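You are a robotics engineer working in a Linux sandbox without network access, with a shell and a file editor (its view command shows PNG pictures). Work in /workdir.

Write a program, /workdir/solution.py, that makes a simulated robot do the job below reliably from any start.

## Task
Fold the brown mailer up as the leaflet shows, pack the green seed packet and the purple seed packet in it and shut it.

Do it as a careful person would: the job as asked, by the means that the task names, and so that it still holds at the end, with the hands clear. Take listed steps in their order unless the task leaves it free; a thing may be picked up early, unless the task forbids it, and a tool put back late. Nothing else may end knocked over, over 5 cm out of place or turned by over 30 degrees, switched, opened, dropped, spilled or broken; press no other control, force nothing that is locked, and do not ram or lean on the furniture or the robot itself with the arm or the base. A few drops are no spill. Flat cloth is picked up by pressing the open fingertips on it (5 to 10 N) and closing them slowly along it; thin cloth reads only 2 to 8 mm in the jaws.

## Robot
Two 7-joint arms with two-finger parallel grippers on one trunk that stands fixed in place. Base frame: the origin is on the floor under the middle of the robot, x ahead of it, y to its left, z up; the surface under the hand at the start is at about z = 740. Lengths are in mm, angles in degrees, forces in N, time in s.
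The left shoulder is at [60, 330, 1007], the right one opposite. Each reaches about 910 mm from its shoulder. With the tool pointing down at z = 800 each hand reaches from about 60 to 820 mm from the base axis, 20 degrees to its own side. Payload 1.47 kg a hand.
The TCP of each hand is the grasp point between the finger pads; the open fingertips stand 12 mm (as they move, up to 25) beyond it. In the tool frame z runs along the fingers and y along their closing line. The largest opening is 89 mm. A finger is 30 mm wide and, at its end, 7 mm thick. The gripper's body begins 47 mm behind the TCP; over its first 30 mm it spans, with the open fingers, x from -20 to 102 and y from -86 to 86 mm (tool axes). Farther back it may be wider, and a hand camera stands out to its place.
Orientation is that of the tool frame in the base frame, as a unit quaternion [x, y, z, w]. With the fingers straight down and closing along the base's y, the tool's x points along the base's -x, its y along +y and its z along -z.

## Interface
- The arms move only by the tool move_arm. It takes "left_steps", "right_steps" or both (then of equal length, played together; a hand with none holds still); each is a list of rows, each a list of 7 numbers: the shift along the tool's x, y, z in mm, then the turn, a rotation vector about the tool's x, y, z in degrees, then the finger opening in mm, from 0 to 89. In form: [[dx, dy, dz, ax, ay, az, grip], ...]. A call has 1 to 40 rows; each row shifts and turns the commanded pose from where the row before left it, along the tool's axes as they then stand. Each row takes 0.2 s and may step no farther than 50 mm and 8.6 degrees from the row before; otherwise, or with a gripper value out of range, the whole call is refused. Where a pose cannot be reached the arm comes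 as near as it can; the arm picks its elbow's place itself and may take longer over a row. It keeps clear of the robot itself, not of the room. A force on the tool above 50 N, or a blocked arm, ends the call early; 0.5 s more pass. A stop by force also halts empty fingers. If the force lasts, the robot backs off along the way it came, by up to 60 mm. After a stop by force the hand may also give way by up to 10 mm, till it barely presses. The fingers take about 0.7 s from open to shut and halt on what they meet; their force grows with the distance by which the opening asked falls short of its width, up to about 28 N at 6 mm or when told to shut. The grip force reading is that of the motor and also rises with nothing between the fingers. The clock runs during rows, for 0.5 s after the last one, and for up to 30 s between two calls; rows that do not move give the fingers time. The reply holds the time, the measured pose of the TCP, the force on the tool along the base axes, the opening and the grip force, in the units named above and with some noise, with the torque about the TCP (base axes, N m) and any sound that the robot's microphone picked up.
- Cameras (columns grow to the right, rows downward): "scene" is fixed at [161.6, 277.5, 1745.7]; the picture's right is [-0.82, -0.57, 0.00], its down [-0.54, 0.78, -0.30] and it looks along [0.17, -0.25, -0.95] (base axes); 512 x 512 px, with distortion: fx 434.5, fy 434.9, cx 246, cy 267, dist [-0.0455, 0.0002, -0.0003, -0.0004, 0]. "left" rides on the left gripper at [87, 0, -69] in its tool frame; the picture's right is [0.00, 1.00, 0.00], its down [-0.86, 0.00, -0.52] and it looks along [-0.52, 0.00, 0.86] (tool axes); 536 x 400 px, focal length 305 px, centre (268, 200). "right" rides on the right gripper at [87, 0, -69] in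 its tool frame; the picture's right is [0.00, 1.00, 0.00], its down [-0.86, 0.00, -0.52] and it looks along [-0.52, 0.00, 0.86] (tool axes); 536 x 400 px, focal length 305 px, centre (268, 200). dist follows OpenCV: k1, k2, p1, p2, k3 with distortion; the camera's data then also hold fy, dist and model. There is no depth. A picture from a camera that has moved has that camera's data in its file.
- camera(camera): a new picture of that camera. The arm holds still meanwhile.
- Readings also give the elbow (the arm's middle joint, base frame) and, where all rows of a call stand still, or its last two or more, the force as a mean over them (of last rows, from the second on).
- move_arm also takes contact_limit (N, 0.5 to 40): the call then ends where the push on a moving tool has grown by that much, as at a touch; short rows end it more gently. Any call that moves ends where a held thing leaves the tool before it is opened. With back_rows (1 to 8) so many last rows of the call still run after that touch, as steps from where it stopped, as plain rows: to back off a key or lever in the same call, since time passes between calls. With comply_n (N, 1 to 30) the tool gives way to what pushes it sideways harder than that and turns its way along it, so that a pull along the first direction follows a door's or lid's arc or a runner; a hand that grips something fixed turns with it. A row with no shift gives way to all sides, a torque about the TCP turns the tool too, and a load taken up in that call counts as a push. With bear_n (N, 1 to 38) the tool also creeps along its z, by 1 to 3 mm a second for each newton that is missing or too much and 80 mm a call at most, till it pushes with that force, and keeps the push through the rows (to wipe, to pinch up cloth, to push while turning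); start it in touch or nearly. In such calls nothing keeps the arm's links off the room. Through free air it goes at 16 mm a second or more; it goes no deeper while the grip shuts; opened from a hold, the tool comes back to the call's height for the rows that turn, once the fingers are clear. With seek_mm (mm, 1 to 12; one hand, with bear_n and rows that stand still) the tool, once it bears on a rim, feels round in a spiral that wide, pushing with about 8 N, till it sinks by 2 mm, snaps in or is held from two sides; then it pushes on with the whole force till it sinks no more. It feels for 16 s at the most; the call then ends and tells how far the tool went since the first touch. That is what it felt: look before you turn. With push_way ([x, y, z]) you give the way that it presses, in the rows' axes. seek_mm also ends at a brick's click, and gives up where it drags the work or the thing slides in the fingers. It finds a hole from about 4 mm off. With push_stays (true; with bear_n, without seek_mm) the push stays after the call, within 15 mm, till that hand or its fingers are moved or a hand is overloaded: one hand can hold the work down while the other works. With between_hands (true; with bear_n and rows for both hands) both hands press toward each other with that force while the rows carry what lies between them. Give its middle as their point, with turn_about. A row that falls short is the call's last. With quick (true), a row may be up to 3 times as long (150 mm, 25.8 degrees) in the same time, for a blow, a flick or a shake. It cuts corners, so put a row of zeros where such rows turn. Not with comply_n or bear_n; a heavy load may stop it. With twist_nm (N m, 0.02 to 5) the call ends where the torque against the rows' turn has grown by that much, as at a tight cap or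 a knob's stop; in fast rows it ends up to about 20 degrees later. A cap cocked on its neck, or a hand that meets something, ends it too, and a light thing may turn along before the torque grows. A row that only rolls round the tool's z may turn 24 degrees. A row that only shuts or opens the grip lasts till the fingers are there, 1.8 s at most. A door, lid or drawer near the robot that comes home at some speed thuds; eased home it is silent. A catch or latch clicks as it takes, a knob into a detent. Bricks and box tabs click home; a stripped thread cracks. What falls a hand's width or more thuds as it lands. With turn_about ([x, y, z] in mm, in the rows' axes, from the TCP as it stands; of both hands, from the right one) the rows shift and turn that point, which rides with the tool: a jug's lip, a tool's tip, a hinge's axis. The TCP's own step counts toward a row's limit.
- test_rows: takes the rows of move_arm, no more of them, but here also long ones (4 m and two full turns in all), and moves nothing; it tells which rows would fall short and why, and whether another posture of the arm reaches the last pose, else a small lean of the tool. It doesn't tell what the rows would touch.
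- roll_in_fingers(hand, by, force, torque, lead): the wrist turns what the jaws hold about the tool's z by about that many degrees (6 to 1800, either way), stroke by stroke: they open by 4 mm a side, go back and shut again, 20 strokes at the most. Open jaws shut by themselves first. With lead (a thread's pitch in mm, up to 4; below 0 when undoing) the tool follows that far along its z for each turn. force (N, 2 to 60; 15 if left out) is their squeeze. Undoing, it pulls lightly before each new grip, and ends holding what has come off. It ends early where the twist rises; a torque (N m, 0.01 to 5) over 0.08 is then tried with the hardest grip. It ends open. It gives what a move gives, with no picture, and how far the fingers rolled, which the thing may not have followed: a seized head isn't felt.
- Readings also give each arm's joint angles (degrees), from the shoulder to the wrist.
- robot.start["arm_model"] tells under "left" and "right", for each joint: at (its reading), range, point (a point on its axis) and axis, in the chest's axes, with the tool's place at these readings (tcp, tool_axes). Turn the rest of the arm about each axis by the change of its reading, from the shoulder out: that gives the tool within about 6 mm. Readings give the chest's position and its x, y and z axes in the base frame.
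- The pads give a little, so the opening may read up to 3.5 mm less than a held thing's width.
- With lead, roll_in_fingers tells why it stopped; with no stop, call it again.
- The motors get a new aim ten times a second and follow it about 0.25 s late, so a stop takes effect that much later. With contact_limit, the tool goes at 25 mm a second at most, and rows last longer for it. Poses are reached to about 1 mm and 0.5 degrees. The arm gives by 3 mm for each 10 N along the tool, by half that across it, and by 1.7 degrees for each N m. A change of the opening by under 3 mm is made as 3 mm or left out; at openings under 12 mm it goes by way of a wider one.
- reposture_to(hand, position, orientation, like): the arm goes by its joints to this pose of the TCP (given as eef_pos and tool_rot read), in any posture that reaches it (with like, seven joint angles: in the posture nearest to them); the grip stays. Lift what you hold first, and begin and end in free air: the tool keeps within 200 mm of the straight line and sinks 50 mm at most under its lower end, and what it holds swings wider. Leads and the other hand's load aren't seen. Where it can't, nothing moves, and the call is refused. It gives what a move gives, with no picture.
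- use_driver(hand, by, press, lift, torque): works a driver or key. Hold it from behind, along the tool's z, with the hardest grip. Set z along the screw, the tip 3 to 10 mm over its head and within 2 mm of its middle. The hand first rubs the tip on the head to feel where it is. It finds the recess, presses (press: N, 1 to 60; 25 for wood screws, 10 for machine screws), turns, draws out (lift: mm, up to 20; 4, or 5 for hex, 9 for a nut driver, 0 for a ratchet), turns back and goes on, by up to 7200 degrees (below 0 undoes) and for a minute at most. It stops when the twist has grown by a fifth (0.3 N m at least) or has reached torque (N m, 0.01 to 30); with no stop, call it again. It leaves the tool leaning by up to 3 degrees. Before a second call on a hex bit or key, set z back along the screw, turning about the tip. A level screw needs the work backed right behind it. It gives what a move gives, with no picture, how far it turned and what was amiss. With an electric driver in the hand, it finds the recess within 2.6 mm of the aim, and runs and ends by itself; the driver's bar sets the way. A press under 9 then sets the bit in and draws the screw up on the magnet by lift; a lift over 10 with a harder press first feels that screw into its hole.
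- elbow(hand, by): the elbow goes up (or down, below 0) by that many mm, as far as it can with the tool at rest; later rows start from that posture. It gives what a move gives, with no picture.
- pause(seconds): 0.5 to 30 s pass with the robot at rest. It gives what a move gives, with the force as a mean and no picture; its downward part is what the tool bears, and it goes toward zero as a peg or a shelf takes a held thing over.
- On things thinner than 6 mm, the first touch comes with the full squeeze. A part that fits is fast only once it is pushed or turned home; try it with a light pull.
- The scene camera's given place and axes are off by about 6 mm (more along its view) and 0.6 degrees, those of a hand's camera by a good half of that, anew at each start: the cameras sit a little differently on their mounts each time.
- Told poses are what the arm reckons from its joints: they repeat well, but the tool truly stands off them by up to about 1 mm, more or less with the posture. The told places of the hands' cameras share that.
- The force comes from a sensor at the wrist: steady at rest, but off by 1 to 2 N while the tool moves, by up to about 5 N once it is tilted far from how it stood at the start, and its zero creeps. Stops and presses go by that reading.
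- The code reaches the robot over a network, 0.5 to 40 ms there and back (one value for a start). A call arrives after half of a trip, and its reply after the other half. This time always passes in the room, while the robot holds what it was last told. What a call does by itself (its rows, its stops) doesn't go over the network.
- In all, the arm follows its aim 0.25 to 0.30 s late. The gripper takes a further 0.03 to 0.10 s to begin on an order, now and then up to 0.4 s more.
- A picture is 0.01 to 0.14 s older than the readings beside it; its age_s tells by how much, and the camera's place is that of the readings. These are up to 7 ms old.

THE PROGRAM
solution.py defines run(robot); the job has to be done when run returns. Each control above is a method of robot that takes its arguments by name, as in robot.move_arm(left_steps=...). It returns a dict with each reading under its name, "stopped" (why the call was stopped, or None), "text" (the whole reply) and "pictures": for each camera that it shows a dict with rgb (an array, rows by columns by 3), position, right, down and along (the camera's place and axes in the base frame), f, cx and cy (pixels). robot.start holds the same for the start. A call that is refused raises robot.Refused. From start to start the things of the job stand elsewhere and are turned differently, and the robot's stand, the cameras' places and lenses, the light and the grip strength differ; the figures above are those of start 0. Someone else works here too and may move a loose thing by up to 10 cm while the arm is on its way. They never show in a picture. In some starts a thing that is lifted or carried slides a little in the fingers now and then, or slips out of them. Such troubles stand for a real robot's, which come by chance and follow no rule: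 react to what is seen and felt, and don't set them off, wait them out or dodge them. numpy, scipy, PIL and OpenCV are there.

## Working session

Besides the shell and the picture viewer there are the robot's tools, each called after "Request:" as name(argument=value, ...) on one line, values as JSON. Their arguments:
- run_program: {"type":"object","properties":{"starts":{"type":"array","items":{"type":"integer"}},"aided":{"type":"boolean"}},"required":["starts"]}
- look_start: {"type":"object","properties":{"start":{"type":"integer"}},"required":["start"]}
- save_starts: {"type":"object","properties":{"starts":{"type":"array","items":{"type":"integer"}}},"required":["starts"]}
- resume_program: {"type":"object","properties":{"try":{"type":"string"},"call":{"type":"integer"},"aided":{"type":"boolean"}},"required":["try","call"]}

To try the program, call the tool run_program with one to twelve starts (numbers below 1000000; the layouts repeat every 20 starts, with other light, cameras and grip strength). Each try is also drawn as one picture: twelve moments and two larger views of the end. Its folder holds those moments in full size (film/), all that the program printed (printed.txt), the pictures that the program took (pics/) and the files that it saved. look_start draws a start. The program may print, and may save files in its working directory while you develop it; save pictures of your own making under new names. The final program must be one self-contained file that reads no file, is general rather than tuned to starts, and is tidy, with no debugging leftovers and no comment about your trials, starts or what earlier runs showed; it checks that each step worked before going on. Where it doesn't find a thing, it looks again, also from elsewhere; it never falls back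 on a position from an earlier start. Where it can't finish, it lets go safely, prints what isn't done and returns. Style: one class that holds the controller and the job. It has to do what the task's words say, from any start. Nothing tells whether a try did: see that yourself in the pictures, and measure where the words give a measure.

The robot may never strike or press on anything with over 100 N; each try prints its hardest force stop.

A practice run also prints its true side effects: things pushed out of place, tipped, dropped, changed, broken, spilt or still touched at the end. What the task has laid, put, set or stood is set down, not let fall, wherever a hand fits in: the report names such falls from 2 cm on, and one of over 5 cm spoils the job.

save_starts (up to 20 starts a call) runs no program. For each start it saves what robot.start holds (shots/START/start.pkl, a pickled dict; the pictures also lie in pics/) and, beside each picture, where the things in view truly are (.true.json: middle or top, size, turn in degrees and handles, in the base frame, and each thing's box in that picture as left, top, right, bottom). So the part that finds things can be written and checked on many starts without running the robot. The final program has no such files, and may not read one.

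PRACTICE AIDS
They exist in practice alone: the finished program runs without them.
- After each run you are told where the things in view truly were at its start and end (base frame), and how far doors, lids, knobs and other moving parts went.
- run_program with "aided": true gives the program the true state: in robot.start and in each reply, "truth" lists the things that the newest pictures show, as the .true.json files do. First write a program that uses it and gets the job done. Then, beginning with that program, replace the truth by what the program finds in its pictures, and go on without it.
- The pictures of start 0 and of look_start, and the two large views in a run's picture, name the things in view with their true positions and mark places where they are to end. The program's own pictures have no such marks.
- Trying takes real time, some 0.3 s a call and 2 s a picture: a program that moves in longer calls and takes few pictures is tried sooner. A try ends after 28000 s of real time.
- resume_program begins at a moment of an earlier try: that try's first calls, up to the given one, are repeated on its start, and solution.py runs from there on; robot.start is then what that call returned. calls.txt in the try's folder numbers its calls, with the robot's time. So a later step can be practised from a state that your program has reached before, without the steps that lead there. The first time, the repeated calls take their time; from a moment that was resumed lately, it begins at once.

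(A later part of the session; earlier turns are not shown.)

```bash
cd /workdir; cat src/c_motion.py
```

```text
class Packer:
    """The controller and the job. A step that doesn't work out raises RuntimeError."""

    def __init__(self, robot):
        self.robot = robot
        self.reading = robot.start
        self.arms = {hand: self.read_arm(hand) for hand in SIGN}
        self.aim = {hand: self.measured(hand) for hand in SIGN}
        self.zero = {hand: np.zeros(3) for hand in SIGN}
        self.duty = dict.fromkeys(SIGN)
        self.load = dict.fromkeys(SIGN)
        self.seated = np.zeros(2)
        self.clicked = False
        self.white = {hand: np.ones(3) for hand in SIGN}
        self.mount = {hand: np.zeros(6) for hand in SIGN}
        self.table = 740.0
        self.survey_views = []
        self.blocked = np.ones(MAP_POINTS.shape[:2], bool)
        self.support = ~self.blocked
        self.heights = np.full(self.blocked.shape, 120.0)
        self.place = None
        self.angles = dict.fromkeys(NAMES, 0.0)
        self.packets = {}
        self.packed = []
        self.done = set()
        self.locked = {side + ' rim' for side in SIGN}
        self.shunned = []

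    # ------------------------------------------------------------------------- kinematics

    def read_arm(self, hand):
        model = self.robot.start['arm_model'][hand]
        chest, axes = vec(*self.robot.start['chest position']), np.array(self.robot.start['chest axes'])
        return dict(at=vec(*model['at']), range=np.array(model['range']),
                    point=np.array(model['point']) @ axes + chest, axis=unit(np.array(model['axis']) @ axes),
                    tcp=vec(*model['tcp']) @ axes + chest, tool=(np.array(model['tool_axes']) @ axes).T)

    def forward(self, hand, joints):
        """TCPs, tool axes, and points and directions of the joints' axes, for rows of joint angles."""
        arm = self.arms[hand]
        rotation, shift = np.tile(np.eye(3), (len(joints), 1, 1)), np.zeros((len(joints), 3))
        points, axes = [], []
        for point, axis, angle in zip(arm['point'], arm['axis'], (joints - arm['at']).T):
            points.append(rotation @ point + shift)
            axes.append(rotation @ axis)
            rotation = rotation @ turn(axis, angle)
            shift = points[-1] - rotation @ point
        return rotation @ arm['tcp'] + shift, rotation @ arm['tool'], np.stack(points, 1), np.stack(axes, 1)

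    def solve(self, hand, positions, tools):
        """Joint angles with the elbow up for rows of tool poses, and the degrees they have to spare."""
        arm = self.arms[hand]
        joints = np.tile(vec(0, 0, 0, 110, 0, 70, 0), (len(positions), 1))
        joints[:, 0] = bearing(positions - 250 * tools[:, :, 2] - arm['point'][0]) * np.sign(arm['axis'][0, 2])
        _, now, _, axes = self.forward(hand, joints)
        joints[:, 6] = np.degrees(np.arctan2(dot(np.cross(now[:, :, 0], tools[:, :, 0]), axes[:, 6]),
                                             dot(now[:, :, 0], tools[:, :, 0])))
        used = [0, 1, 3, 4, 5, 6]
        for _ in range(16):
            tcp, now, points, axes = self.forward(hand, joints)
            miss = np.c_[(positions - tcp) / 300, Rotation.from_matrix(tools @ now.transpose(0, 2, 1)).as_rotvec()]
            slopes = np.concatenate([np.cross(axes, tcp[:, None] - points) / 300, axes], 2)[:, used]
            change = np.degrees(np.linalg.solve(slopes @ slopes.transpose(0, 2, 1) + 1e-3 * np.eye(6),
                                                slopes @ miss[..., None])[..., 0])
            joints[:, used] += change * np.minimum(1, 20 / (np.abs(change).max(1, keepdims=True) + 1e-9))
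        joints[:, 6] = wrap(joints[:, 6])
        # The elbow must not come straight, nor the wrist in line with the forearm.
        low = np.maximum(arm['range'][:, 0], (-180, -180, -180, 22, -180, 5, -180))
        spare = np.minimum(joints - low, arm['range'][:, 1] - joints).min(1)
        wrist_out = np.linalg.norm((points[:, 4:] - arm['point'][0])[..., :2], axis=-1).min(1)
        sound = (np.linalg.norm(miss, axis=1) < 0.01) & (wrist_out > 150) & (points[:, 4:, 0].min(1) > 60)
        return joints, np.where(sound, spare, -1)

    def posture(self, hand, pose):
        return self.solve(hand, pose[0][None], pose[1][None])[0][0]

    def spare(self, hand, poses):
        return self.solve(hand, np.array([p[0] for p in poses]), np.array([p[1] for p in poses]))[1]

    def joints(self, hand):
        return vec(*self.reading[hand + '_joint angles'])

    def links(self, hand, joints):
        """Points along the forearm, at the flange and the elbow, and along the upper arm, for rows of joint angles."""
        _, _, points, axes = self.forward(hand, joints)
        shoulder, _, upper, elbow, wrist, _, flange = np.split(points, 7, axis=1)
        up = axes[:, 4:5] * np.sign(dot(axes[:, 4:5], elbow - wrist))[..., None]
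        return np.concatenate([wrist + np.arange(0, 301, 60)[:, None] * up, flange, elbow,
                               shoulder + vec(0.3, 0.65, 1)[:, None] * (upper - shoulder)], 1)

    # ----------------------------------------------------------------------------- moving

    def call(self, control, **arguments):
        """Calls a control of the robot, and keeps its readings and what it has heard."""
        reply = getattr(self.robot, control)(**arguments)
        self.clicked |= 'click' in reply['text']
        if 'left_eef_pos' in reply:
            self.reading = reply
        return reply

    def measured(self, hand):
        return (vec(*self.reading[hand + '_eef_pos']), Rotation.from_quat(self.reading[hand + '_tool_rot']).as_matrix(),
                float(np.clip(self.reading[hand + '_width'], 0, 89)))

    def world(self, pose, place=None):
        x, y, yaw = self.place if place is None else place
        return moved(swung(pose, np.zeros(3), turn(Z, yaw)), (x, y, self.table))

    def local(self, pose):
        x, y, yaw = self.place
        return swung(moved(pose, -vec(x, y, self.table)), np.zeros(3), turn(Z, -yaw))

    def tare(self, hand):
        self.zero[hand] = vec(*self.reading[hand + '_wrist_force'])

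    def force(self, hand):
        """The force on a hand since it was tared, in the mailer's axes."""
        return turn(Z, -self.place[2]) @ (vec(*self.reading[hand + '_wrist_force']) - self.zero[hand])

    def move(self, paths, step=30, sweep=8, rest=0, limit=None):
        """Leads hands together through base-frame poses. False if a push of limit N ended it."""
        ends = {hand: [self.aim[hand]] for hand in paths}
        for goals in zip(*paths.values()):
            count = max(steps_between(way[-1], goal, step, sweep) for way, goal in zip(ends.values(), goals))
            for way, goal in zip(ends.values(), goals):
                way += between(way[-1], goal, count)
        ends = {hand: way[1:] + way[-1:] * rest for hand, way in ends.items()}
        options = {} if limit is None else {'contact_limit': limit}
        while any(ends.values()):
            rows = {hand + '_steps': rows_through([self.aim[hand]] + way[:40]) for hand, way in ends.items()}
            self.call('move_arm', **rows, **options)
            why = self.reading['stopped'] or ('out of reach' in self.reading['text'] and 'a pose is out of reach')
            row = re.search(r'row (\d+)', why or '')
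            played = int(row.group(1)) if row else 40
            self.aim.update({hand: way[:played][-1] for hand, way in ends.items()})
            if why:
                rest_of_way = {hand: way[played - 1:] or way[-1:] for hand, way in ends.items()}
                return not self.after_stop(why, paths, limit) and self.move(rest_of_way, step, sweep, 0, limit)
            ends = {hand: way[40:] for hand, way in ends.items()}
        return True

    def after_stop(self, why, moving, limit):
        """A stop takes the push off both hands: renews the holder's. True if it was a touch."""
        meant = dict(self.aim)
        self.aim = {hand: opened(self.measured(hand), meant[hand][2]) for hand in SIGN}
        touch = bool(limit) and 'changed' in why
        if 'held thing left' in why:
            if any(self.load[hand] for hand in moving):
                raise RuntimeError('the packet slipped out of the fingers')
            if any(self.duty[hand] == 'pinch' and self.reading[hand + '_width'] < 1.2 for hand in moving):
                raise RuntimeError('the front wall slipped out of the fingers')
        elif not touch:
            if 'reach' in why or 'blocked' in why:
                self.shun_place()
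            raise RuntimeError(why)
        for hand in SIGN:
            if self.duty[hand] and hand not in moving:
                self.move({hand: [meant[hand]]})
        return touch

    def shun_place(self):
        """The next try of this step is to have the mailer stand elsewhere."""
        if self.place is not None:
            self.shunned.append(self.place)

    def go(self, hand, poses, **options):
        """Leads a hand through mailer-frame poses."""
        return self.move({hand: [self.world(pose) for pose in poses]}, **options)

    def ease(self, hand, poses, limit=12, **options):
        """The same, where nothing should resist."""
        if not self.go(hand, poses, limit=limit, **options):
            raise RuntimeError(f'the {hand} hand met something in its way')

    def nudge(self, hand, shift, **options):
        return self.go(hand, [moved(self.local(self.aim[hand]), shift)], **options)

    def set_grip(self, hand, opening):
        self.move({hand: [opened(self.aim[hand], opening)]}, rest=3)
        return self.reading[hand + '_width']

    def bear(self, hand, push, level=True):
        """Creeps until the hand presses down with that force; with level, without a side force."""
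        give = vec(0.15 * level, 0.15 * level, 0.28)
        for _ in range(8):
            miss = push * Z - self.force(hand)
            if abs(miss[2]) < max(1, 0.15 * push) and np.abs(miss * give).max() < 0.7:
                return
            self.nudge(hand, np.clip(-give * miss, -4, 4))
        if self.force(hand)[2] < 0.25 * push:
            raise RuntimeError(f'the {hand} hand found nothing to press on')

    def clearances(self, hand, poses):
        """For each base-frame pose: the room to the mailer, the other hand, its arm and the table."""
        other = OTHER[hand]
        mailer = np.zeros((1, 3)) if self.place is None else mailer_points(self.shape())
        fellow, links = hand_boxes(self.aim[other]), self.links(other, self.joints(other)[None])[0]
        joints, spare = self.solve(hand, np.array([p[0] for p in poses]), np.array([p[1] for p in poses]))
        heights = self.with_packets(self.heights)
        for pose, own_links, degrees in zip(poses, self.links(hand, joints), spare):
            boxes = hand_boxes(pose)
            if self.load[hand]:
                held = (pose[0] + 17 * pose[1][:, 2], PACKET / 2, pose[1] @ turn(Y, 15))
                boxes = [np.concatenate([part, [extra]]) for part, extra in zip(boxes, held)]
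            skin = box_points(boxes)
            yield vec(box_distances(boxes, mailer).min(), box_distances(boxes, box_points(fellow)).min(),
                      arm_room(boxes, own_links, fellow, links) if degrees > 0 else UNREACHABLE,
                      (skin[:, 2] - self.table - map_value(heights, skin)).min())

    def detours(self, hand, start, goal, free, thorough):
        """Ways to try: (pose after the start, pose before the goal, least height, bulge between them)."""
        homeward = unit((self.arms[hand]['point'][0] - (start[0] + goal[0]) / 2) * (0.3, 1, 0))
        if not thorough:
            for back, height, aside in ((0, 0, 0), (0, 110, 0), (0, 180, 0), (70, 0, 0), (70, 180, 0), (0, 260, 0),
                                        (0, 180, 110), (70, 260, 0), (70, 180, 110), (0, 260, 110), (70, 260, 110)):
                out, into = (moved(p, -back * (p[0][2] < self.table + 180) * p[1][:, 2]) for p in (start, goal))
                yield out, into, height, aside * homeward
            return
        chance = np.random.default_rng(0)
        shifts = chance.uniform((-150, -150, 0), (150, 150, 120), (30, 3))
        outs, intos = ([end] + [moved(end, shift) for shift in shifts if free([end, moved(end, shift)])]
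                       for end in (start, goal))
        for _ in range(80):
            yield (outs[chance.integers(len(outs))], intos[chance.integers(len(intos))],
                   chance.choice((0, 0, 180, 260, 320)), chance.uniform(0, 150) * homeward + chance.uniform(0, 60) * Z)

    def reaches(self, hand, way):
        """Whether the arm, as it stands, can follow these base-frame poses."""
        rows = rows_through([self.aim[hand]] + way)
        return 'fall short' not in self.call('test_rows', **{hand + '_steps': rows})['text']

    def route(self, hand, goal, thorough=False):
        """A free way to a base-frame pose, or None. The wrist turns as its joints allow."""
        start, first = self.aim[hand], self.joints(hand)
        last, spare = self.solve(hand, goal[0][None], goal[1][None])
        at_start, at_goal = self.clearances(hand, [start, goal])
        if spare[0] < 3 or (at_goal[:3] < (0, 0, 12)).any():
            return None

        def free(way):
            # A hand that starts or ends in a tight spot may be as close on its way out or in.
            poses = [p for a, b in zip(way, way[1:]) for p in between(a, b, steps_between(a, b, 25, 15))]
            for pose, room in zip(poses, self.clearances(hand, poses)):
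                allowed = [ends - 3 + 0.15 * np.linalg.norm(pose[0] - end[0])
                           for ends, end in ((at_start, start), (at_goal, goal))]
                if (room < np.minimum(14, np.minimum(*allowed))).any():
                    return False
            return True

        shares = np.linspace(0, 1, 11)
        tools = self.forward(hand, first + shares[:, None] * (last - first))[1]
        tools = [start[1], *Rotation.from_matrix(tools[1:-1]).as_matrix(), goal[1]]
        for out, into, height, bulge in self.detours(hand, start, goal, free, thorough):
            a, b = (p + max(0, self.table + height - p[2]) * Z for p in (out[0], into[0]))
            way = [(a + k * (b - a) + min(1, 4 * k, 4 - 4 * k) * bulge, tool, goal[2] if k else start[2])
                   for k, tool in zip(shares, tools)]
            way = [start, out, *way, into, goal]
            if free(way):
                way = [pose for before, pose in zip(way, way[1:])
                       if np.linalg.norm(pose[0] - before[0]) > 0.1 or pose[1] is not before[1]] or [goal]
                if self.reaches(hand, way):
                    return way
        return None

    def travel(self, hand, *goals):
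        """Takes a hand through free air to the first of the base-frame poses that it can get to."""
        self.let_go(hand)
        for thorough in (False, False, True):
            way = next(filter(None, (self.route(hand, goal, thorough) for goal in goals)), None)
            if way:
                self.move({hand: way}, step=25 if self.load[hand] else 45, sweep=8.5, rest=1)
                self.straighten(hand, way[-1])
                self.aim[hand] = opened(self.measured(hand), way[-1][2])
                return
            if not self.duty[OTHER[hand]]:
                self.withdraw(OTHER[hand])
        self.shun_place()
        raise RuntimeError(f'the {hand} hand finds no free way')

    def straighten(self, hand, pose):
        """Takes the arm by its joints to a pose in free air, unless its elbow is up there already."""
        position, axes, _ = pose
        joints = self.posture(hand, pose)
        if np.abs(joints - self.joints(hand)).max() > 30 and not self.load[hand]:
            with suppress(self.robot.Refused):
                self.call('reposture_to', hand=hand, position=position.tolist(), like=joints.tolist(),
                          orientation=Rotation.from_matrix(axes).as_quat().tolist())
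                self.aim[hand] = opened(pose, self.aim[hand][2])

    def home(self, hand):
        s = SIGN[hand]
        aside = 420 if self.place is None else max(420, s * self.place[1] + 280)
        return vec(330, aside * s, self.table + 330), down(0), self.aim[hand][2]

    def withdraw(self, hand):
        """Takes an idle hand up and out of the way."""
        goal = self.home(hand)
        if np.linalg.norm(self.aim[hand][0] - goal[0]) > 5:
            way = self.route(hand, goal) or self.route(hand, goal, thorough=True)
            self.move({hand: way or []}, step=45, sweep=8.5)

    def draw_out(self, hand):
        """Draws a hand back and up; if a joint is at its limit, the wrist turns away from that meanwhile."""
        position, axes, opening = self.aim[hand]
        joints = self.joints(hand) + vec(0, 0.15, 0.3)[:, None] * (self.posture(hand, self.home(hand)) - self.joints(hand))
        goals = [(position + 35 * Z - 50 * axes[:, 2], tool, opening) for tool in self.forward(hand, joints)[1]]
        self.move({hand: [next((goal for goal in goals if self.reaches(hand, [goal])), goals[-1])]}, step=12)

    def unwind(self, hand):
        """Takes an arm whose elbow has swung round up and home."""
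        if np.abs(self.posture(hand, self.aim[hand]) - self.joints(hand)).max() > 30:
            for _ in range(3):
                if self.aim[hand][0][2] < self.table + 270:
                    self.draw_out(hand)
            self.straighten(hand, self.home(hand))

    def back_off(self):
        """Lets go of everything and draws both hands out of the work, for a fresh try."""
        for hand in sorted(SIGN, key=lambda h: self.duty[h] is not None):
            try:
                self.aim[hand] = opened(self.measured(hand), self.aim[hand][2])
                if self.load[hand] and self.reading[hand + '_width'] > 10:
                    self.move({hand: [moved(self.aim[hand], (self.table - self.aim[hand][0][2]) * Z)]}, limit=4)
                    self.set_grip(hand, 62)
                elif self.aim[hand][2] < 10 and self.reading[hand + '_width'] > 1.5:
                    self.set_grip(hand, self.reading[hand + '_width'] + 18)
                self.load[hand] = self.duty[hand] = None
                if self.aim[hand][0][2] < self.table + 200:
                    self.draw_out(hand)
                self.unwind(hand)
            except (RuntimeError, self.robot.Refused) as trouble:
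                print(f'backing off: {trouble}')
            self.load[hand] = self.duty[hand] = None
```

```bash
cd /workdir; cat src/d_vision.py
```

```text
    # ----------------------------------------------------------------------------- seeing

    def snap(self, hand):
        """A picture of a hand's camera, once the arm has settled, with what is needed to measure in it."""
        self.call('pause', seconds=0.5)
        picture = self.call('camera', camera=hand)['pictures'][hand]
        view = dict(picture, hand=hand, hands=[hand_boxes(self.measured(h)) for h in SIGN],
                    axes=np.array([picture['right'], picture['down'], picture['along']]))
        return self.develop(view)

    def develop(self, view):
        """Adds maps of card, table, the flutes in cut edges and the packets' colours to a view."""
        rgb = cv2.GaussianBlur(np.float32(view['rgb']), (0, 0), 0.7) * self.white[view['hand']]
        red, green, blue = cv2.split(np.float32(rgb))
        light = red + green + blue + 1
        warmth, greenness = (red - blue) / light, green / light
        plain = (greenness > 0.29) & (greenness < 0.43) & (light > 90)
        slope_y, slope_x = np.gradient(np.log(light + 40))
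        a, b, c = (cv2.GaussianBlur(q, (0, 0), 1.6) for q in (slope_x ** 2, slope_x * slope_y, slope_y ** 2))
        corners = np.sqrt(np.maximum((a + c) / 2 - np.hypot((a - c) / 2, b), 0))
        view.update(warmth=warmth,
                    card=np.float32(plain & (warmth > 0.08)),
                    table=np.float32(plain & (warmth < -0.04) & (blue - red > 9)),
                    flutes=np.float32(np.clip(corners / 0.04 - 0.25, 0, 2)),
                    green=np.float32((green > 1.1 * red + 5) & (green > 1.15 * blue + 5) & (light > 80)),
                    purple=np.float32((red > 1.03 * green + 3) & (blue > 1.1 * green + 8) & (light > 60)))
        return view

    def project(self, view, points, mount=None):
        """Pixels of base-frame points; mount holds the camera's small shift and turn."""
        mount = self.mount[view['hand']] if mount is None else mount
        seen = (points - view['position']) @ view['axes'].T
        seen = seen + np.cross(np.radians(mount[3:]), seen) + mount[:3]
        x, y = np.moveaxis(np.clip(seen[..., :2] / np.maximum(seen[..., 2:], 1e-3), -2, 2), -1, 0)
        if view.get('dist') is not None:
            k1, k2, p1, p2, k3 = view['dist']
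            r2 = x * x + y * y
            grow = 1 + r2 * (k1 + r2 * (k2 + r2 * k3))
            x, y = (x * grow + 2 * p1 * x * y + p2 * (r2 + 2 * x * x),
                    y * grow + 2 * p2 * x * y + p1 * (r2 + 2 * y * y))
        return np.stack([x * view['f'] + view['cx'], y * view.get('fy', view['f']) + view['cy']], -1) - 0.5

    def shape(self, place=None, angles=None):
        """The panels' rotations and shifts in the base frame."""
        x, y, yaw = self.place if place is None else place
        rotations, shifts = folded(self.angles if angles is None else angles)
        return turn(Z, yaw) @ rotations, shifts @ turn(Z, -yaw) + vec(x, y, self.table)

    def edges(self, view, shape, among=slice(None)):
        """The outline samples that a view shows: those against the table, and fluted ones facing it.

        Returns their panels, flat points, pixels, outward directions in the picture, and which of
        them stand against the table.
        """
        panels, flat = EDGE_PANEL[among], EDGE_POINT[among]
        eye, points = vec(*view['position']), carried(shape, panels, flat)
        outward, face = np.einsum('nij,nj->ni', shape[0][panels], EDGE_NORMAL[among]), shape[0][panels, :, 2]
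        distance, rays = np.linalg.norm(points - eye, axis=1), unit(points - eye)
        across = unit(np.cross(np.cross(face, outward), rays))
        across *= np.where(dot(across, outward) < 0, -1, 1)[:, None]
        behind = card_depth(shape, eye, unit(points + 4.5 * across - eye))
        fluted = EDGE_FLUTED[among] & (dot(outward, rays) < -0.7) & (behind > distance + 8) & (distance > 120)
        free = np.isinf(behind) & ~fluted
        shown = (free | fluted) & (card_depth(shape, eye, rays) > distance - 5)
        for boxes in view['hands']:
            shown &= box_depth(boxes, eye, rays, 3) > distance
        flat = flat + np.outer(free * np.sign(dot(across, face)), Z * CARD / 2)
        points = carried(shape, panels, flat)
        pixels = self.project(view, points)
        shown &= np.all((pixels > 6) & (pixels < vec(*view['flutes'].shape[::-1]) - 7), axis=1)
        normals = unit(self.project(view, points + across) - pixels)
        return panels[shown], flat[shown], pixels[shown], normals[shown], free[shown]

    @staticmethod
    def match_edges(view, pixels, normals, free, span):
        """How far out from each pixel the picture's edge lies, and whether there is one."""
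        steps = np.arange(-span - 3, span + 3.1, 0.5)
        line = pixels[:, None] + steps[:, None] * normals[:, None]
        warmth, card, table, flutes = (sample(view[key], line) for key in ('warmth', 'card', 'table', 'flutes'))
        border = np.clip((warmth[:, 4:-8] - warmth[:, 8:-4]) / 0.16, 0, None) * card[:, :-12] * table[:, 12:]
        strength = np.where(free[:, None], border, flutes[:, 6:-6])
        steps = steps[6:-6]
        best = (strength * (1 - 0.4 * np.abs(steps) / span)).argmax(1)
        weight = strength ** 2 * (np.abs(steps - steps[best, None]) <= 1.5) + 1e-9
        return weight @ steps / weight.sum(1), strength[np.arange(len(best)), best] > 0.3

    def fit(self, views, spans=(9, 5, 3), calibrate=False):
        """Adjusts the mailer's place and fold angles, or the camera mounts, to the views' edges.

        Returns the share of the edges in view that the pictures bear out.
        """
        bent = [n for n in NAMES if self.angles[n] or (n == 'lid' and self.angles['back wall'])]
        names = [] if calibrate else [n for n in bent if n not in self.locked]
        hands = list(SIGN) if calibrate else []
        values = np.r_[self.place, [self.angles[n] for n in names], np.ravel([self.mount[h] for h in hands])]
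        prior = np.r_[values[:3 + len(names)], np.zeros(6 * len(hands))]
        leeway = np.r_[50, 50, 30, [2.5] * len(names), [3, 3, 6, 0.4, 0.4, 0.4] * len(hands)]

        def unpack(v):
            return (v[:3], {**self.angles, **dict(zip(names, v[3:]))},
                    {**self.mount, **dict(zip(hands, v[3 + len(names):].reshape(-1, 6)))})

        def misses(v):
            place, angles, mount = unpack(v)
            shape = self.shape(place, angles)
            return np.concatenate([
                dot(self.project(view, carried(shape, panels, flat), mount[view['hand']]) - targets, normals)
                for view, panels, flat, targets, normals in matches])

        for span in spans:
            matches, expected = [], 0
            for view in views:
                panels, flat, pixels, normals, free = self.edges(view, self.shape())
                offset, found = self.match_edges(view, pixels, normals, free, span)
                targets = pixels + offset[:, None] * normals
                matches.append((view, panels[found], flat[found], targets[found], normals[found]))
                known = sum(sample(view[key], pixels + 4 * normals) for key in ('card', 'table')) > 0.5
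                expected += (found | known).sum()
            miss = misses(values)
            if len(miss) < 30:
                return 0.0
            slopes = np.column_stack([(misses(values + 0.01 * e) - miss) / 0.01 for e in np.eye(len(values))])
            change = np.zeros(len(values))
            for width in np.linspace(span, span / 3, 6):
                weight = 0.3 / (1 + ((miss + slopes @ change) / width) ** 2) ** 2
                change = np.linalg.solve(slopes.T * weight @ slopes + np.diag(leeway ** -2.0),
                                         (prior - values) / leeway ** 2 - slopes.T * weight @ miss)
            values = values + change
            self.place, self.angles, self.mount = unpack(values)
        return (np.abs(misses(values)) < 1.5).sum() / expected

    def search(self, views, middle, extent):
        """Moves the mailer to the place within middle +- extent where it covers card best."""
        points = carried(folded(self.angles), FACE_PANEL[::2], FACE_POINT[::2])
        maps = [cv2.blur(1.5 * view['card'] - 0.5 * view['table'] - 0.5, (7, 7)) for view in views]
        for extent, step in ((extent, (20, 20, 12)), ((20, 20, 12), (5, 5, 3))):
            places = middle + grid(*(np.arange(-e, e + 1, s) for e, s in zip(extent, step)))
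            scores = [sum(sample(image, self.project(view, spread(points, part) + self.table * Z), -0.4).sum(1)
                          for view, image in zip(views, maps))
                      for part in np.array_split(places, len(places) // 2000 + 1)]
            middle = places[np.concatenate(scores).argmax()]
        self.place = vec(*middle[:2], wrap(middle[2]))

    def silhouette(self, view, solids):
        """The pixels covered by convex solids, each given by its corners."""
        covered = np.zeros(view['card'].shape, np.uint8)
        for corners in solids:
            cv2.fillConvexPoly(covered, cv2.convexHull(np.int32(16 * self.project(view, corners))), 1, shift=4)
        return covered > 0

    def backed_by_table(self, view):
        """The pixels behind which there is bare table, and so nothing else that looks like card."""
        rows, columns = np.indices(view['card'].shape)
        rays = np.dstack([columns - view['cx'], rows - view['cy'], np.full(rows.shape, view['f'])]) @ view['axes']
        ends = view['position'] + rays * (self.table - view['position'][2]) / np.minimum(rays[..., 2:], -1)
        return map_value(self.support & ~self.blocked, ends)

    def scan(self, view, name, low, high):
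        """Sets a fold's angle to the one between low and high that the view bears out best."""
        hands = np.vstack([box_points(boxes, CORNERS) for boxes in view['hands']]).reshape(-1, 8, 3)
        ahead = ((hands - view['position']) @ view['axes'][2]).min(1) > 10
        evidence = np.where(view['card'], self.backed_by_table(view), -1) * ~self.silhouette(view, hands[ahead])
        among = np.isin(EDGE_PANEL, hanging_on(name))
        angles, scores = np.arange(low, high + 1, 2.0), []
        for angle in angles:
            shape = self.shape(angles={**self.angles, name: angle})
            _, _, pixels, _, free = self.edges(view, shape, among)
            flutes = np.minimum(sample(view['flutes'], pixels[~free]), 1) - 0.5
            covered = self.silhouette(view, [corners @ rotation.T + shift
                                             for corners, rotation, shift in zip(PANEL_CORNERS, *shape)])
            scores.append(flutes.sum() + evidence[covered].sum() / 20 - 0.03 * abs(angle - self.angles[name]))
        self.angles[name] = angles[np.argmax(scores)]
```

```bash
cd /workdir; cat src/d2_finding.py
```

```text
    def glance(self, hand, *folds):
        """Measures the mailer from where the hand stands; folds are (name, low, high) to search.

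        False, with nothing changed, if the picture doesn't bear the result out.
        """
        view = self.snap(hand)
        place, angles = self.place, dict(self.angles)
        for moved_away in (False, True):
            if moved_away:
                self.search([view], place, (120, 120, 48))
            self.fit([view], (14, 7))
            unscanned = self.place, dict(self.angles)
            for name, low, high in folds:
                self.scan(view, name, low, high)
            results = [(self.fit([view]), self.place, self.angles)]
            if folds:
                self.place, self.angles = unscanned
                results.append((self.fit([view]) - 0.12, self.place, self.angles))
            quality, self.place, self.angles = max(results, key=lambda result: result[0])
            if quality > 0.55:
                self.note_packets([view])
                return True
            self.place, self.angles = place, dict(angles)
        return False

    def look(self, hand, *folds):
        """Measures the mailer from above, trying other places if need be."""
        s = SIGN[hand]
        eyes = [(-15, 110 * s, 330), (-100, 130 * s, 330), (-15, 200 * s, 320), (-150, 40 * s, 360), (90, 160 * s, 350)]
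        if not self.duty[OTHER[hand]]:
            self.withdraw(OTHER[hand])
        for first in range(3):
            poses = [self.world(looking(vec(*eye), (0, 35 * s, 20), azimuth * s))
                     for eye in eyes[first:] + eyes[:first] for azimuth in (90, 50, 0, -45)]
            self.travel(hand, *(pose for pose, spare in zip(poses, self.spare(hand, poses)) if spare > 15))
            if self.glance(hand, *folds) or (first and self.glance(hand, *self.loose_folds(), *folds)):
                return
        raise RuntimeError('the mailer is not seen as it should be')

    def loose_folds(self):
        """(name, low, high) of each fold that is bent and that nothing holds at its angle."""
        return [(name, self.angles[name] - 30, min(self.angles[name] + 30, 110)) for name in NAMES
                if abs(self.angles[name]) > 10 and name not in self.locked]

    def overview(self, sides, x=440):
        """Pictures of the table from high up, each hand at the given y."""
        views = []
        for hand, y in sides.items():
            eye = vec(x, y, self.table + 450)
            self.travel(hand, *(looking(eye, eye - Z, azimuth, 89) for azimuth in (0, 30, -30)))
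            views.append(self.snap(hand))
            self.set_grip(hand, 0)
            views.append(self.snap(hand))
        return views

    def survey(self):
        """Finds the flat blank, calibrates both cameras on it, and maps the table."""
        views = []
        self.place = None
        for hand in SIGN:
            self.straighten(hand, self.home(hand))
        for left, right, x in ((270, -150, 440), (80, -330, 520), (450, 20, 520)):
            views += self.overview({'right': right, 'left': left} if right < 0 else {'left': left, 'right': right}, x)
            self.search(views[::2], vec(450, 50, 0), (280, 460, 180))
            if self.fit(views[::2], (14, 12, 9, 6, 4), calibrate=True) > 0.6:
                break
            self.place, self.mount = None, {hand: np.zeros(6) for hand in SIGN}
        else:
            raise RuntimeError('no flat mailer in sight')
        self.angles = dict.fromkeys(NAMES, 0.0)
        for hand in SIGN:
            self.withdraw(OTHER[hand])
            shoulder, middle = self.arms[hand]['point'][0], self.world((vec(60, 0, 330), np.eye(3), 0))[0]
            away = (middle - shoulder) * (1, 1, 0)
            eye = middle - max(0, np.linalg.norm(away) - 560) * unit(away)
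            for way in (-1, 1):
                self.travel(hand, *(looking(eye, eye - Z, bearing(away) + way * a) for a in (70, 50, 30)))
                views.append(self.snap(hand))
        self.balance(views)
        self.survey_views = views
        self.calibrate()
        self.blocked[:] = True
        self.note_packets(views)
        self.map_table(views)

    def balance(self, views):
        """Takes each camera's colour cast out, by the colour of the card."""
        points = carried(self.shape(), FACE_PANEL, FACE_POINT)
        for hand in SIGN:
            colours = []
            for view in (v for v in views if v['hand'] == hand):
                pixels = self.project(view, points)
                pixels = np.round(pixels[sample(view['card'], pixels) > 0.99]).astype(int)
                colours += list(view['rgb'][pixels[:, 1], pixels[:, 0]])
            if len(colours) > 50:
                self.white[hand] = vec(175, 145, 103) / np.median(colours, axis=0)
        for view in views:
            self.develop(view)

    def calibrate(self):
        if self.fit(self.survey_views, (12, 9, 6, 4, 3), calibrate=True) < 0.75:
            self.mount = {hand: np.zeros(6) for hand in SIGN}
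            raise RuntimeError('the pictures of the blank do not agree')

    def map_table(self, views):
        """Marks as blocked all that no view shows to be bare table, mailer or packet."""
        floor = np.dstack([MAP_POINTS, np.full(self.blocked.shape, self.table)])
        bare = np.any([sample(view['table'], self.project(view, floor)) > 0.9 for view in views], axis=0)
        bare = cv2.morphologyEx(np.uint8(bare), cv2.MORPH_OPEN, np.ones((2, 2), np.uint8)) > 0
        own = distance_to(map_of(np.vstack([mailer_points(self.shape())]
                                           + [packet_points(p) for p in self.packets.values()]))) < 13
        free = cv2.morphologyEx(np.uint8(bare | own), cv2.MORPH_CLOSE, np.ones((5, 5), np.uint8))
        parts = cv2.connectedComponents(free)[1]
        free = parts == map_value(parts, self.place)
        top = cv2.fillConvexPoly(np.zeros(free.shape, np.uint8), cv2.convexHull(cv2.findNonZero(np.uint8(free & bare))), 1)
        # Between the robot and the table's front edge there is neither table nor obstacle.
        front = np.where(top.any(0), top.argmax(0), len(top))
        front = np.minimum(front, np.median(front[front < len(top)]) + 4)
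        self.support = distance_to(top == 0) > 8
        self.blocked = ~free & (np.arange(len(top))[:, None] > front + 1)
        self.heights = self.height_map(0)

    def height_map(self, margin):
        """How high the hands must keep: things near free table count as low, those further in as tall."""
        inside = distance_to(distance_to(self.blocked) > margin)
        return np.where(inside > 0, np.clip(1.4 * inside, 100, 260), -2.0)

    def loose_packets(self):
        return [colour for colour in self.packets if colour not in self.packed and colour not in self.load.values()]

    def with_packets(self, heights, margin=5):
        loose = [packet_points(self.packets[colour]) for colour in self.loose_packets()]
        if not loose:
            return heights
        return np.maximum(heights, np.where(distance_to(map_of(np.vstack(loose))) <= margin, PACKET[2], -2))

    def packet_overlap(self, view, outline, middle, axes):
        """Intersection over union of a blob's outline and a packet's, as the view would show it."""
        hull = cv2.convexHull(np.float32(self.project(view, middle + (CORNERS * PACKET / 2) @ axes.T)))
        shared = cv2.intersectConvexConvex(hull, outline)[0]
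        return shared / (cv2.contourArea(hull) + cv2.contourArea(outline) - shared + 1e-9)

    @staticmethod
    def blobs(view, colour):
        """Convex outlines of the patches of a colour."""
        mask = cv2.morphologyEx(np.uint8(view[colour]), cv2.MORPH_OPEN, np.ones((2, 2), np.uint8))
        mask = cv2.morphologyEx(mask, cv2.MORPH_CLOSE, np.ones((7, 7), np.uint8))
        hulls = map(cv2.convexHull, cv2.findContours(mask, cv2.RETR_EXTERNAL, cv2.CHAIN_APPROX_SIMPLE)[0])
        return [np.float32(hull) for hull in hulls if cv2.contourArea(hull) > 600]

    @staticmethod
    def climb(score, start, step):
        """The values near start with the best score, and that score."""
        simplex = start + np.vstack([np.zeros(len(start)), np.diag(step)])
        best = minimize(lambda v: -score(v), start, method='Nelder-Mead',
                        options=dict(initial_simplex=simplex, xatol=0.2, fatol=1e-3))
        return best.x, -best.fun

    def in_mailer(self, x, y):
        return (turn(Z, -self.place[2]) @ vec(x - self.place[0], y - self.place[1], 0))[:2]

    def in_box(self, x, y):
        return bool(np.all(np.abs(self.in_mailer(x, y)) < (49, 72)))

    def floor_at(self, x, y):
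        """The height of what a packet lies on there."""
        return self.table + self.in_box(x, y) * (CARD + PACKET[2] * len(self.packed))

    def find_packet(self, view, colour):
        """(match, place) for each packet of a colour that a view shows lying flat, the best first."""
        found = []
        for outline in self.blobs(view, colour):
            corners = outline.reshape(-1, 2)
            middle = corners.mean(0)
            ray = vec(*(middle - (view['cx'], view['cy'])) / view['f'], 1) @ view['axes']
            x, y = self.place[:2]
            for _ in range(2):
                z = self.floor_at(x, y) + PACKET[2] / 2
                x, y, _ = view['position'] + ray * (z - view['position'][2]) / min(ray[2], -0.1)
            ring = middle + (corners - middle) * 1.25
            if sum(sample(view[key], ring) for key in ('table', 'card')).mean() < 0.5 and not self.in_box(x, y):
                continue

            def score(v):
                return self.packet_overlap(view, outline, vec(v[0], v[1], z), turn(Z, v[2]))

            start = max((vec(x, y, yaw) for yaw in range(0, 180, 20)), key=score)
            if score(start) > 0.4:
                place, match = self.climb(score, start, (6, 6, 10))
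                if match > (0.7 if self.in_box(x, y) else 0.84):
                    found.append((match, place))
        return sorted(found, key=lambda f: -f[0])

    def note_packets(self, views):
        """Keeps the places of the loose packets up to date."""
        for colour in COLOURS:
            if colour not in self.packed and colour not in self.load.values():
                found = [f for view in views for f in self.find_packet(view, colour)]
                if found:
                    self.packets[colour] = max(found, key=lambda f: f[0])[1]

    # --------------------------------------------------------------------------- planning

    def postures(self, hand, poses, places):
        """For mailer-frame poses at each place: the degrees to spare, and the arm's links in that frame."""
        turns, origins = turn(Z, places[:, 2])[:, None], places * (1, 1, 0) + self.table * Z
        positions = spread(np.array([p[0] for p in poses]), places) + self.table * Z
        joints, spare = self.solve(hand, positions.reshape(-1, 3),
                                   (turns @ np.array([p[1] for p in poses])).reshape(-1, 3, 3))
        spare = spare.reshape(len(places), -1).min(1)
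        spare[np.ptp(joints[:, 6].reshape(len(places), -1), axis=1) > 150] = -1
        links = self.links(hand, joints).reshape(len(places), len(poses), -1, 3)
        return spare, (links - origins[:, None, None]) @ turns

    def workable(self, hand, strokes, places, least):
        """Those places at which the arms can make the strokes, with so many degrees and mm to spare."""
        for poses, hold in strokes:
            if not len(places):
                break
            spare, links = self.postures(hand, poses, places)
            if hold:
                other_spare, other_links = self.postures(OTHER[hand], [hold], places)
                rooms = [arm_room(hand_boxes(pose), links[:, k], hand_boxes(hold), other_links[:, 0]) - 10
                         for k, pose in enumerate(poses)]
                spare = np.min([spare, other_spare, *rooms], axis=0)
            places = places[spare > least]
        return places

    def is_flat(self):
        return self.angles['front wall'] < 45

    def carriers(self, place):
        """The hands that can take the mailer to a place: both while it is flat, else one, or none."""
        places = self.place + np.linspace(0, 1, 4)[:, None] * (place - self.place)
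        if self.is_flat():
            return list(SIGN) * (len(self.workable('left', [([slide_hold(1)], slide_hold(-1))], places, 3)) == 4)
        for hand in sorted(SIGN, key=lambda h: (self.duty[h] != 'pinch', self.angles[f'{h} wing'] > 45,
                                                -SIGN[h] * place[1])):
            poses = [self.local(self.world(self.wall_grip(hand), p)) for p in places]
            if self.postures(hand, poses, self.place[None])[0][0] > 8:
                return [hand]
        return []

    def best_place(self, step, side, heights, least, wanted):
        """(place, points swept) for the nearest place with room and reach for a step, or None."""
        strokes, feet = needs(step, SIGN[side])
        body = np.maximum(mailer_points(folded(self.angles))[::3], (-np.inf, -np.inf, 0))
        cloud = underside(np.vstack([body] + [box_points(hand_boxes(pose))
                                              for poses, hold in strokes for pose in poses + [hold] if pose]))
        places = np.vstack([self.place, grid(np.arange(280, 561, 15), np.arange(-200, 361, 15), np.arange(-40, 61, 10))])
        places = places[map_value(self.support, spread(np.c_[feet, np.zeros(len(feet))], places)).all(1)]
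        for place in self.shunned:
            places = places[apart(places, place) > 45]
        if wanted:
            room = distance_to(map_of(packet_points(self.packets[wanted])))
            places = places[map_value(room, spread(body, places)).min(1) > 65]
        for points in (cloud[::41], cloud[::7], cloud):
            places = places[(points[:, 2] + 1 > map_value(heights, spread(points, places))).all(1)]
        for batch in np.array_split(places[np.argsort(apart(places, self.place))], len(places) // 60 + 1):
            for place in self.workable(side, strokes, batch, least):
                # On its way the flat blank may turn less than the hands do.
                shares = np.linspace(0, 1, 6)[:, None]
                shares = np.vstack([shares * (1, 1, 1), shares * (0.9, 0.9, 0.6 if self.is_flat() else 1)])
                passed = spread(body, self.place + shares * (place - self.place))
                crossed = (passed[..., 2] < map_value(heights, passed)).sum(1)
                if apart(place, self.place) == 0 or (crossed.max() <= crossed[0] and self.carriers(place)):
                    return place, np.vstack([*passed, spread(cloud, place)[0]])
        return None

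    def plan(self, step, sides, wanted):
        """(hand, place, map of the distance from what is swept, packets in the way) for a step."""
        for spare_packets, margin, least in ((True, 10, 15), (True, 8, 9), (False, 10, 12), (False, 3, 6)):
            heights = self.height_map(margin)
            if spare_packets:
                heights = self.with_packets(heights, margin + 3)
            plans = {side: self.best_place(step, side, heights, least, wanted) for side in sides}
            plans = {side: plan for side, plan in plans.items() if plan}
            if plans:
                side = min(plans, key=lambda s: apart(plans[s][0], self.place) + 60 * (self.duty[s] == 'pinch'))
                place, swept = plans[side]
                room = distance_to(map_of(swept[swept[:, 2] < PACKET[2] + 8]))
                return side, place, room, [colour for colour in self.loose_packets() if not spare_packets
                                           and map_value(room, packet_points(self.packets[colour])).min() < 16]
        raise RuntimeError('there is no room on the table for this step')

    def station(self, step, sides, wanted=None):
        """Puts the mailer where one of these hands can do a step, and returns that hand.

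        Packets that leave no such place are moved out of the way first. Around a wanted packet
        there is room left for a hand.
        """
        for _ in range(4):
            side, place, room, in_way = self.plan(step, sides, wanted)
            if not in_way:
                break
            self.park(in_way[0], room, place)
        else:
            raise RuntimeError('the packets stay in the way')
        for _ in range(8):
            if apart(self.place, place) < 12 or not self.carriers(place):
                break
            self.bring(place)
        if apart(self.place, place) > 20:
            raise RuntimeError('the mailer does not follow the hands')
        return side
```

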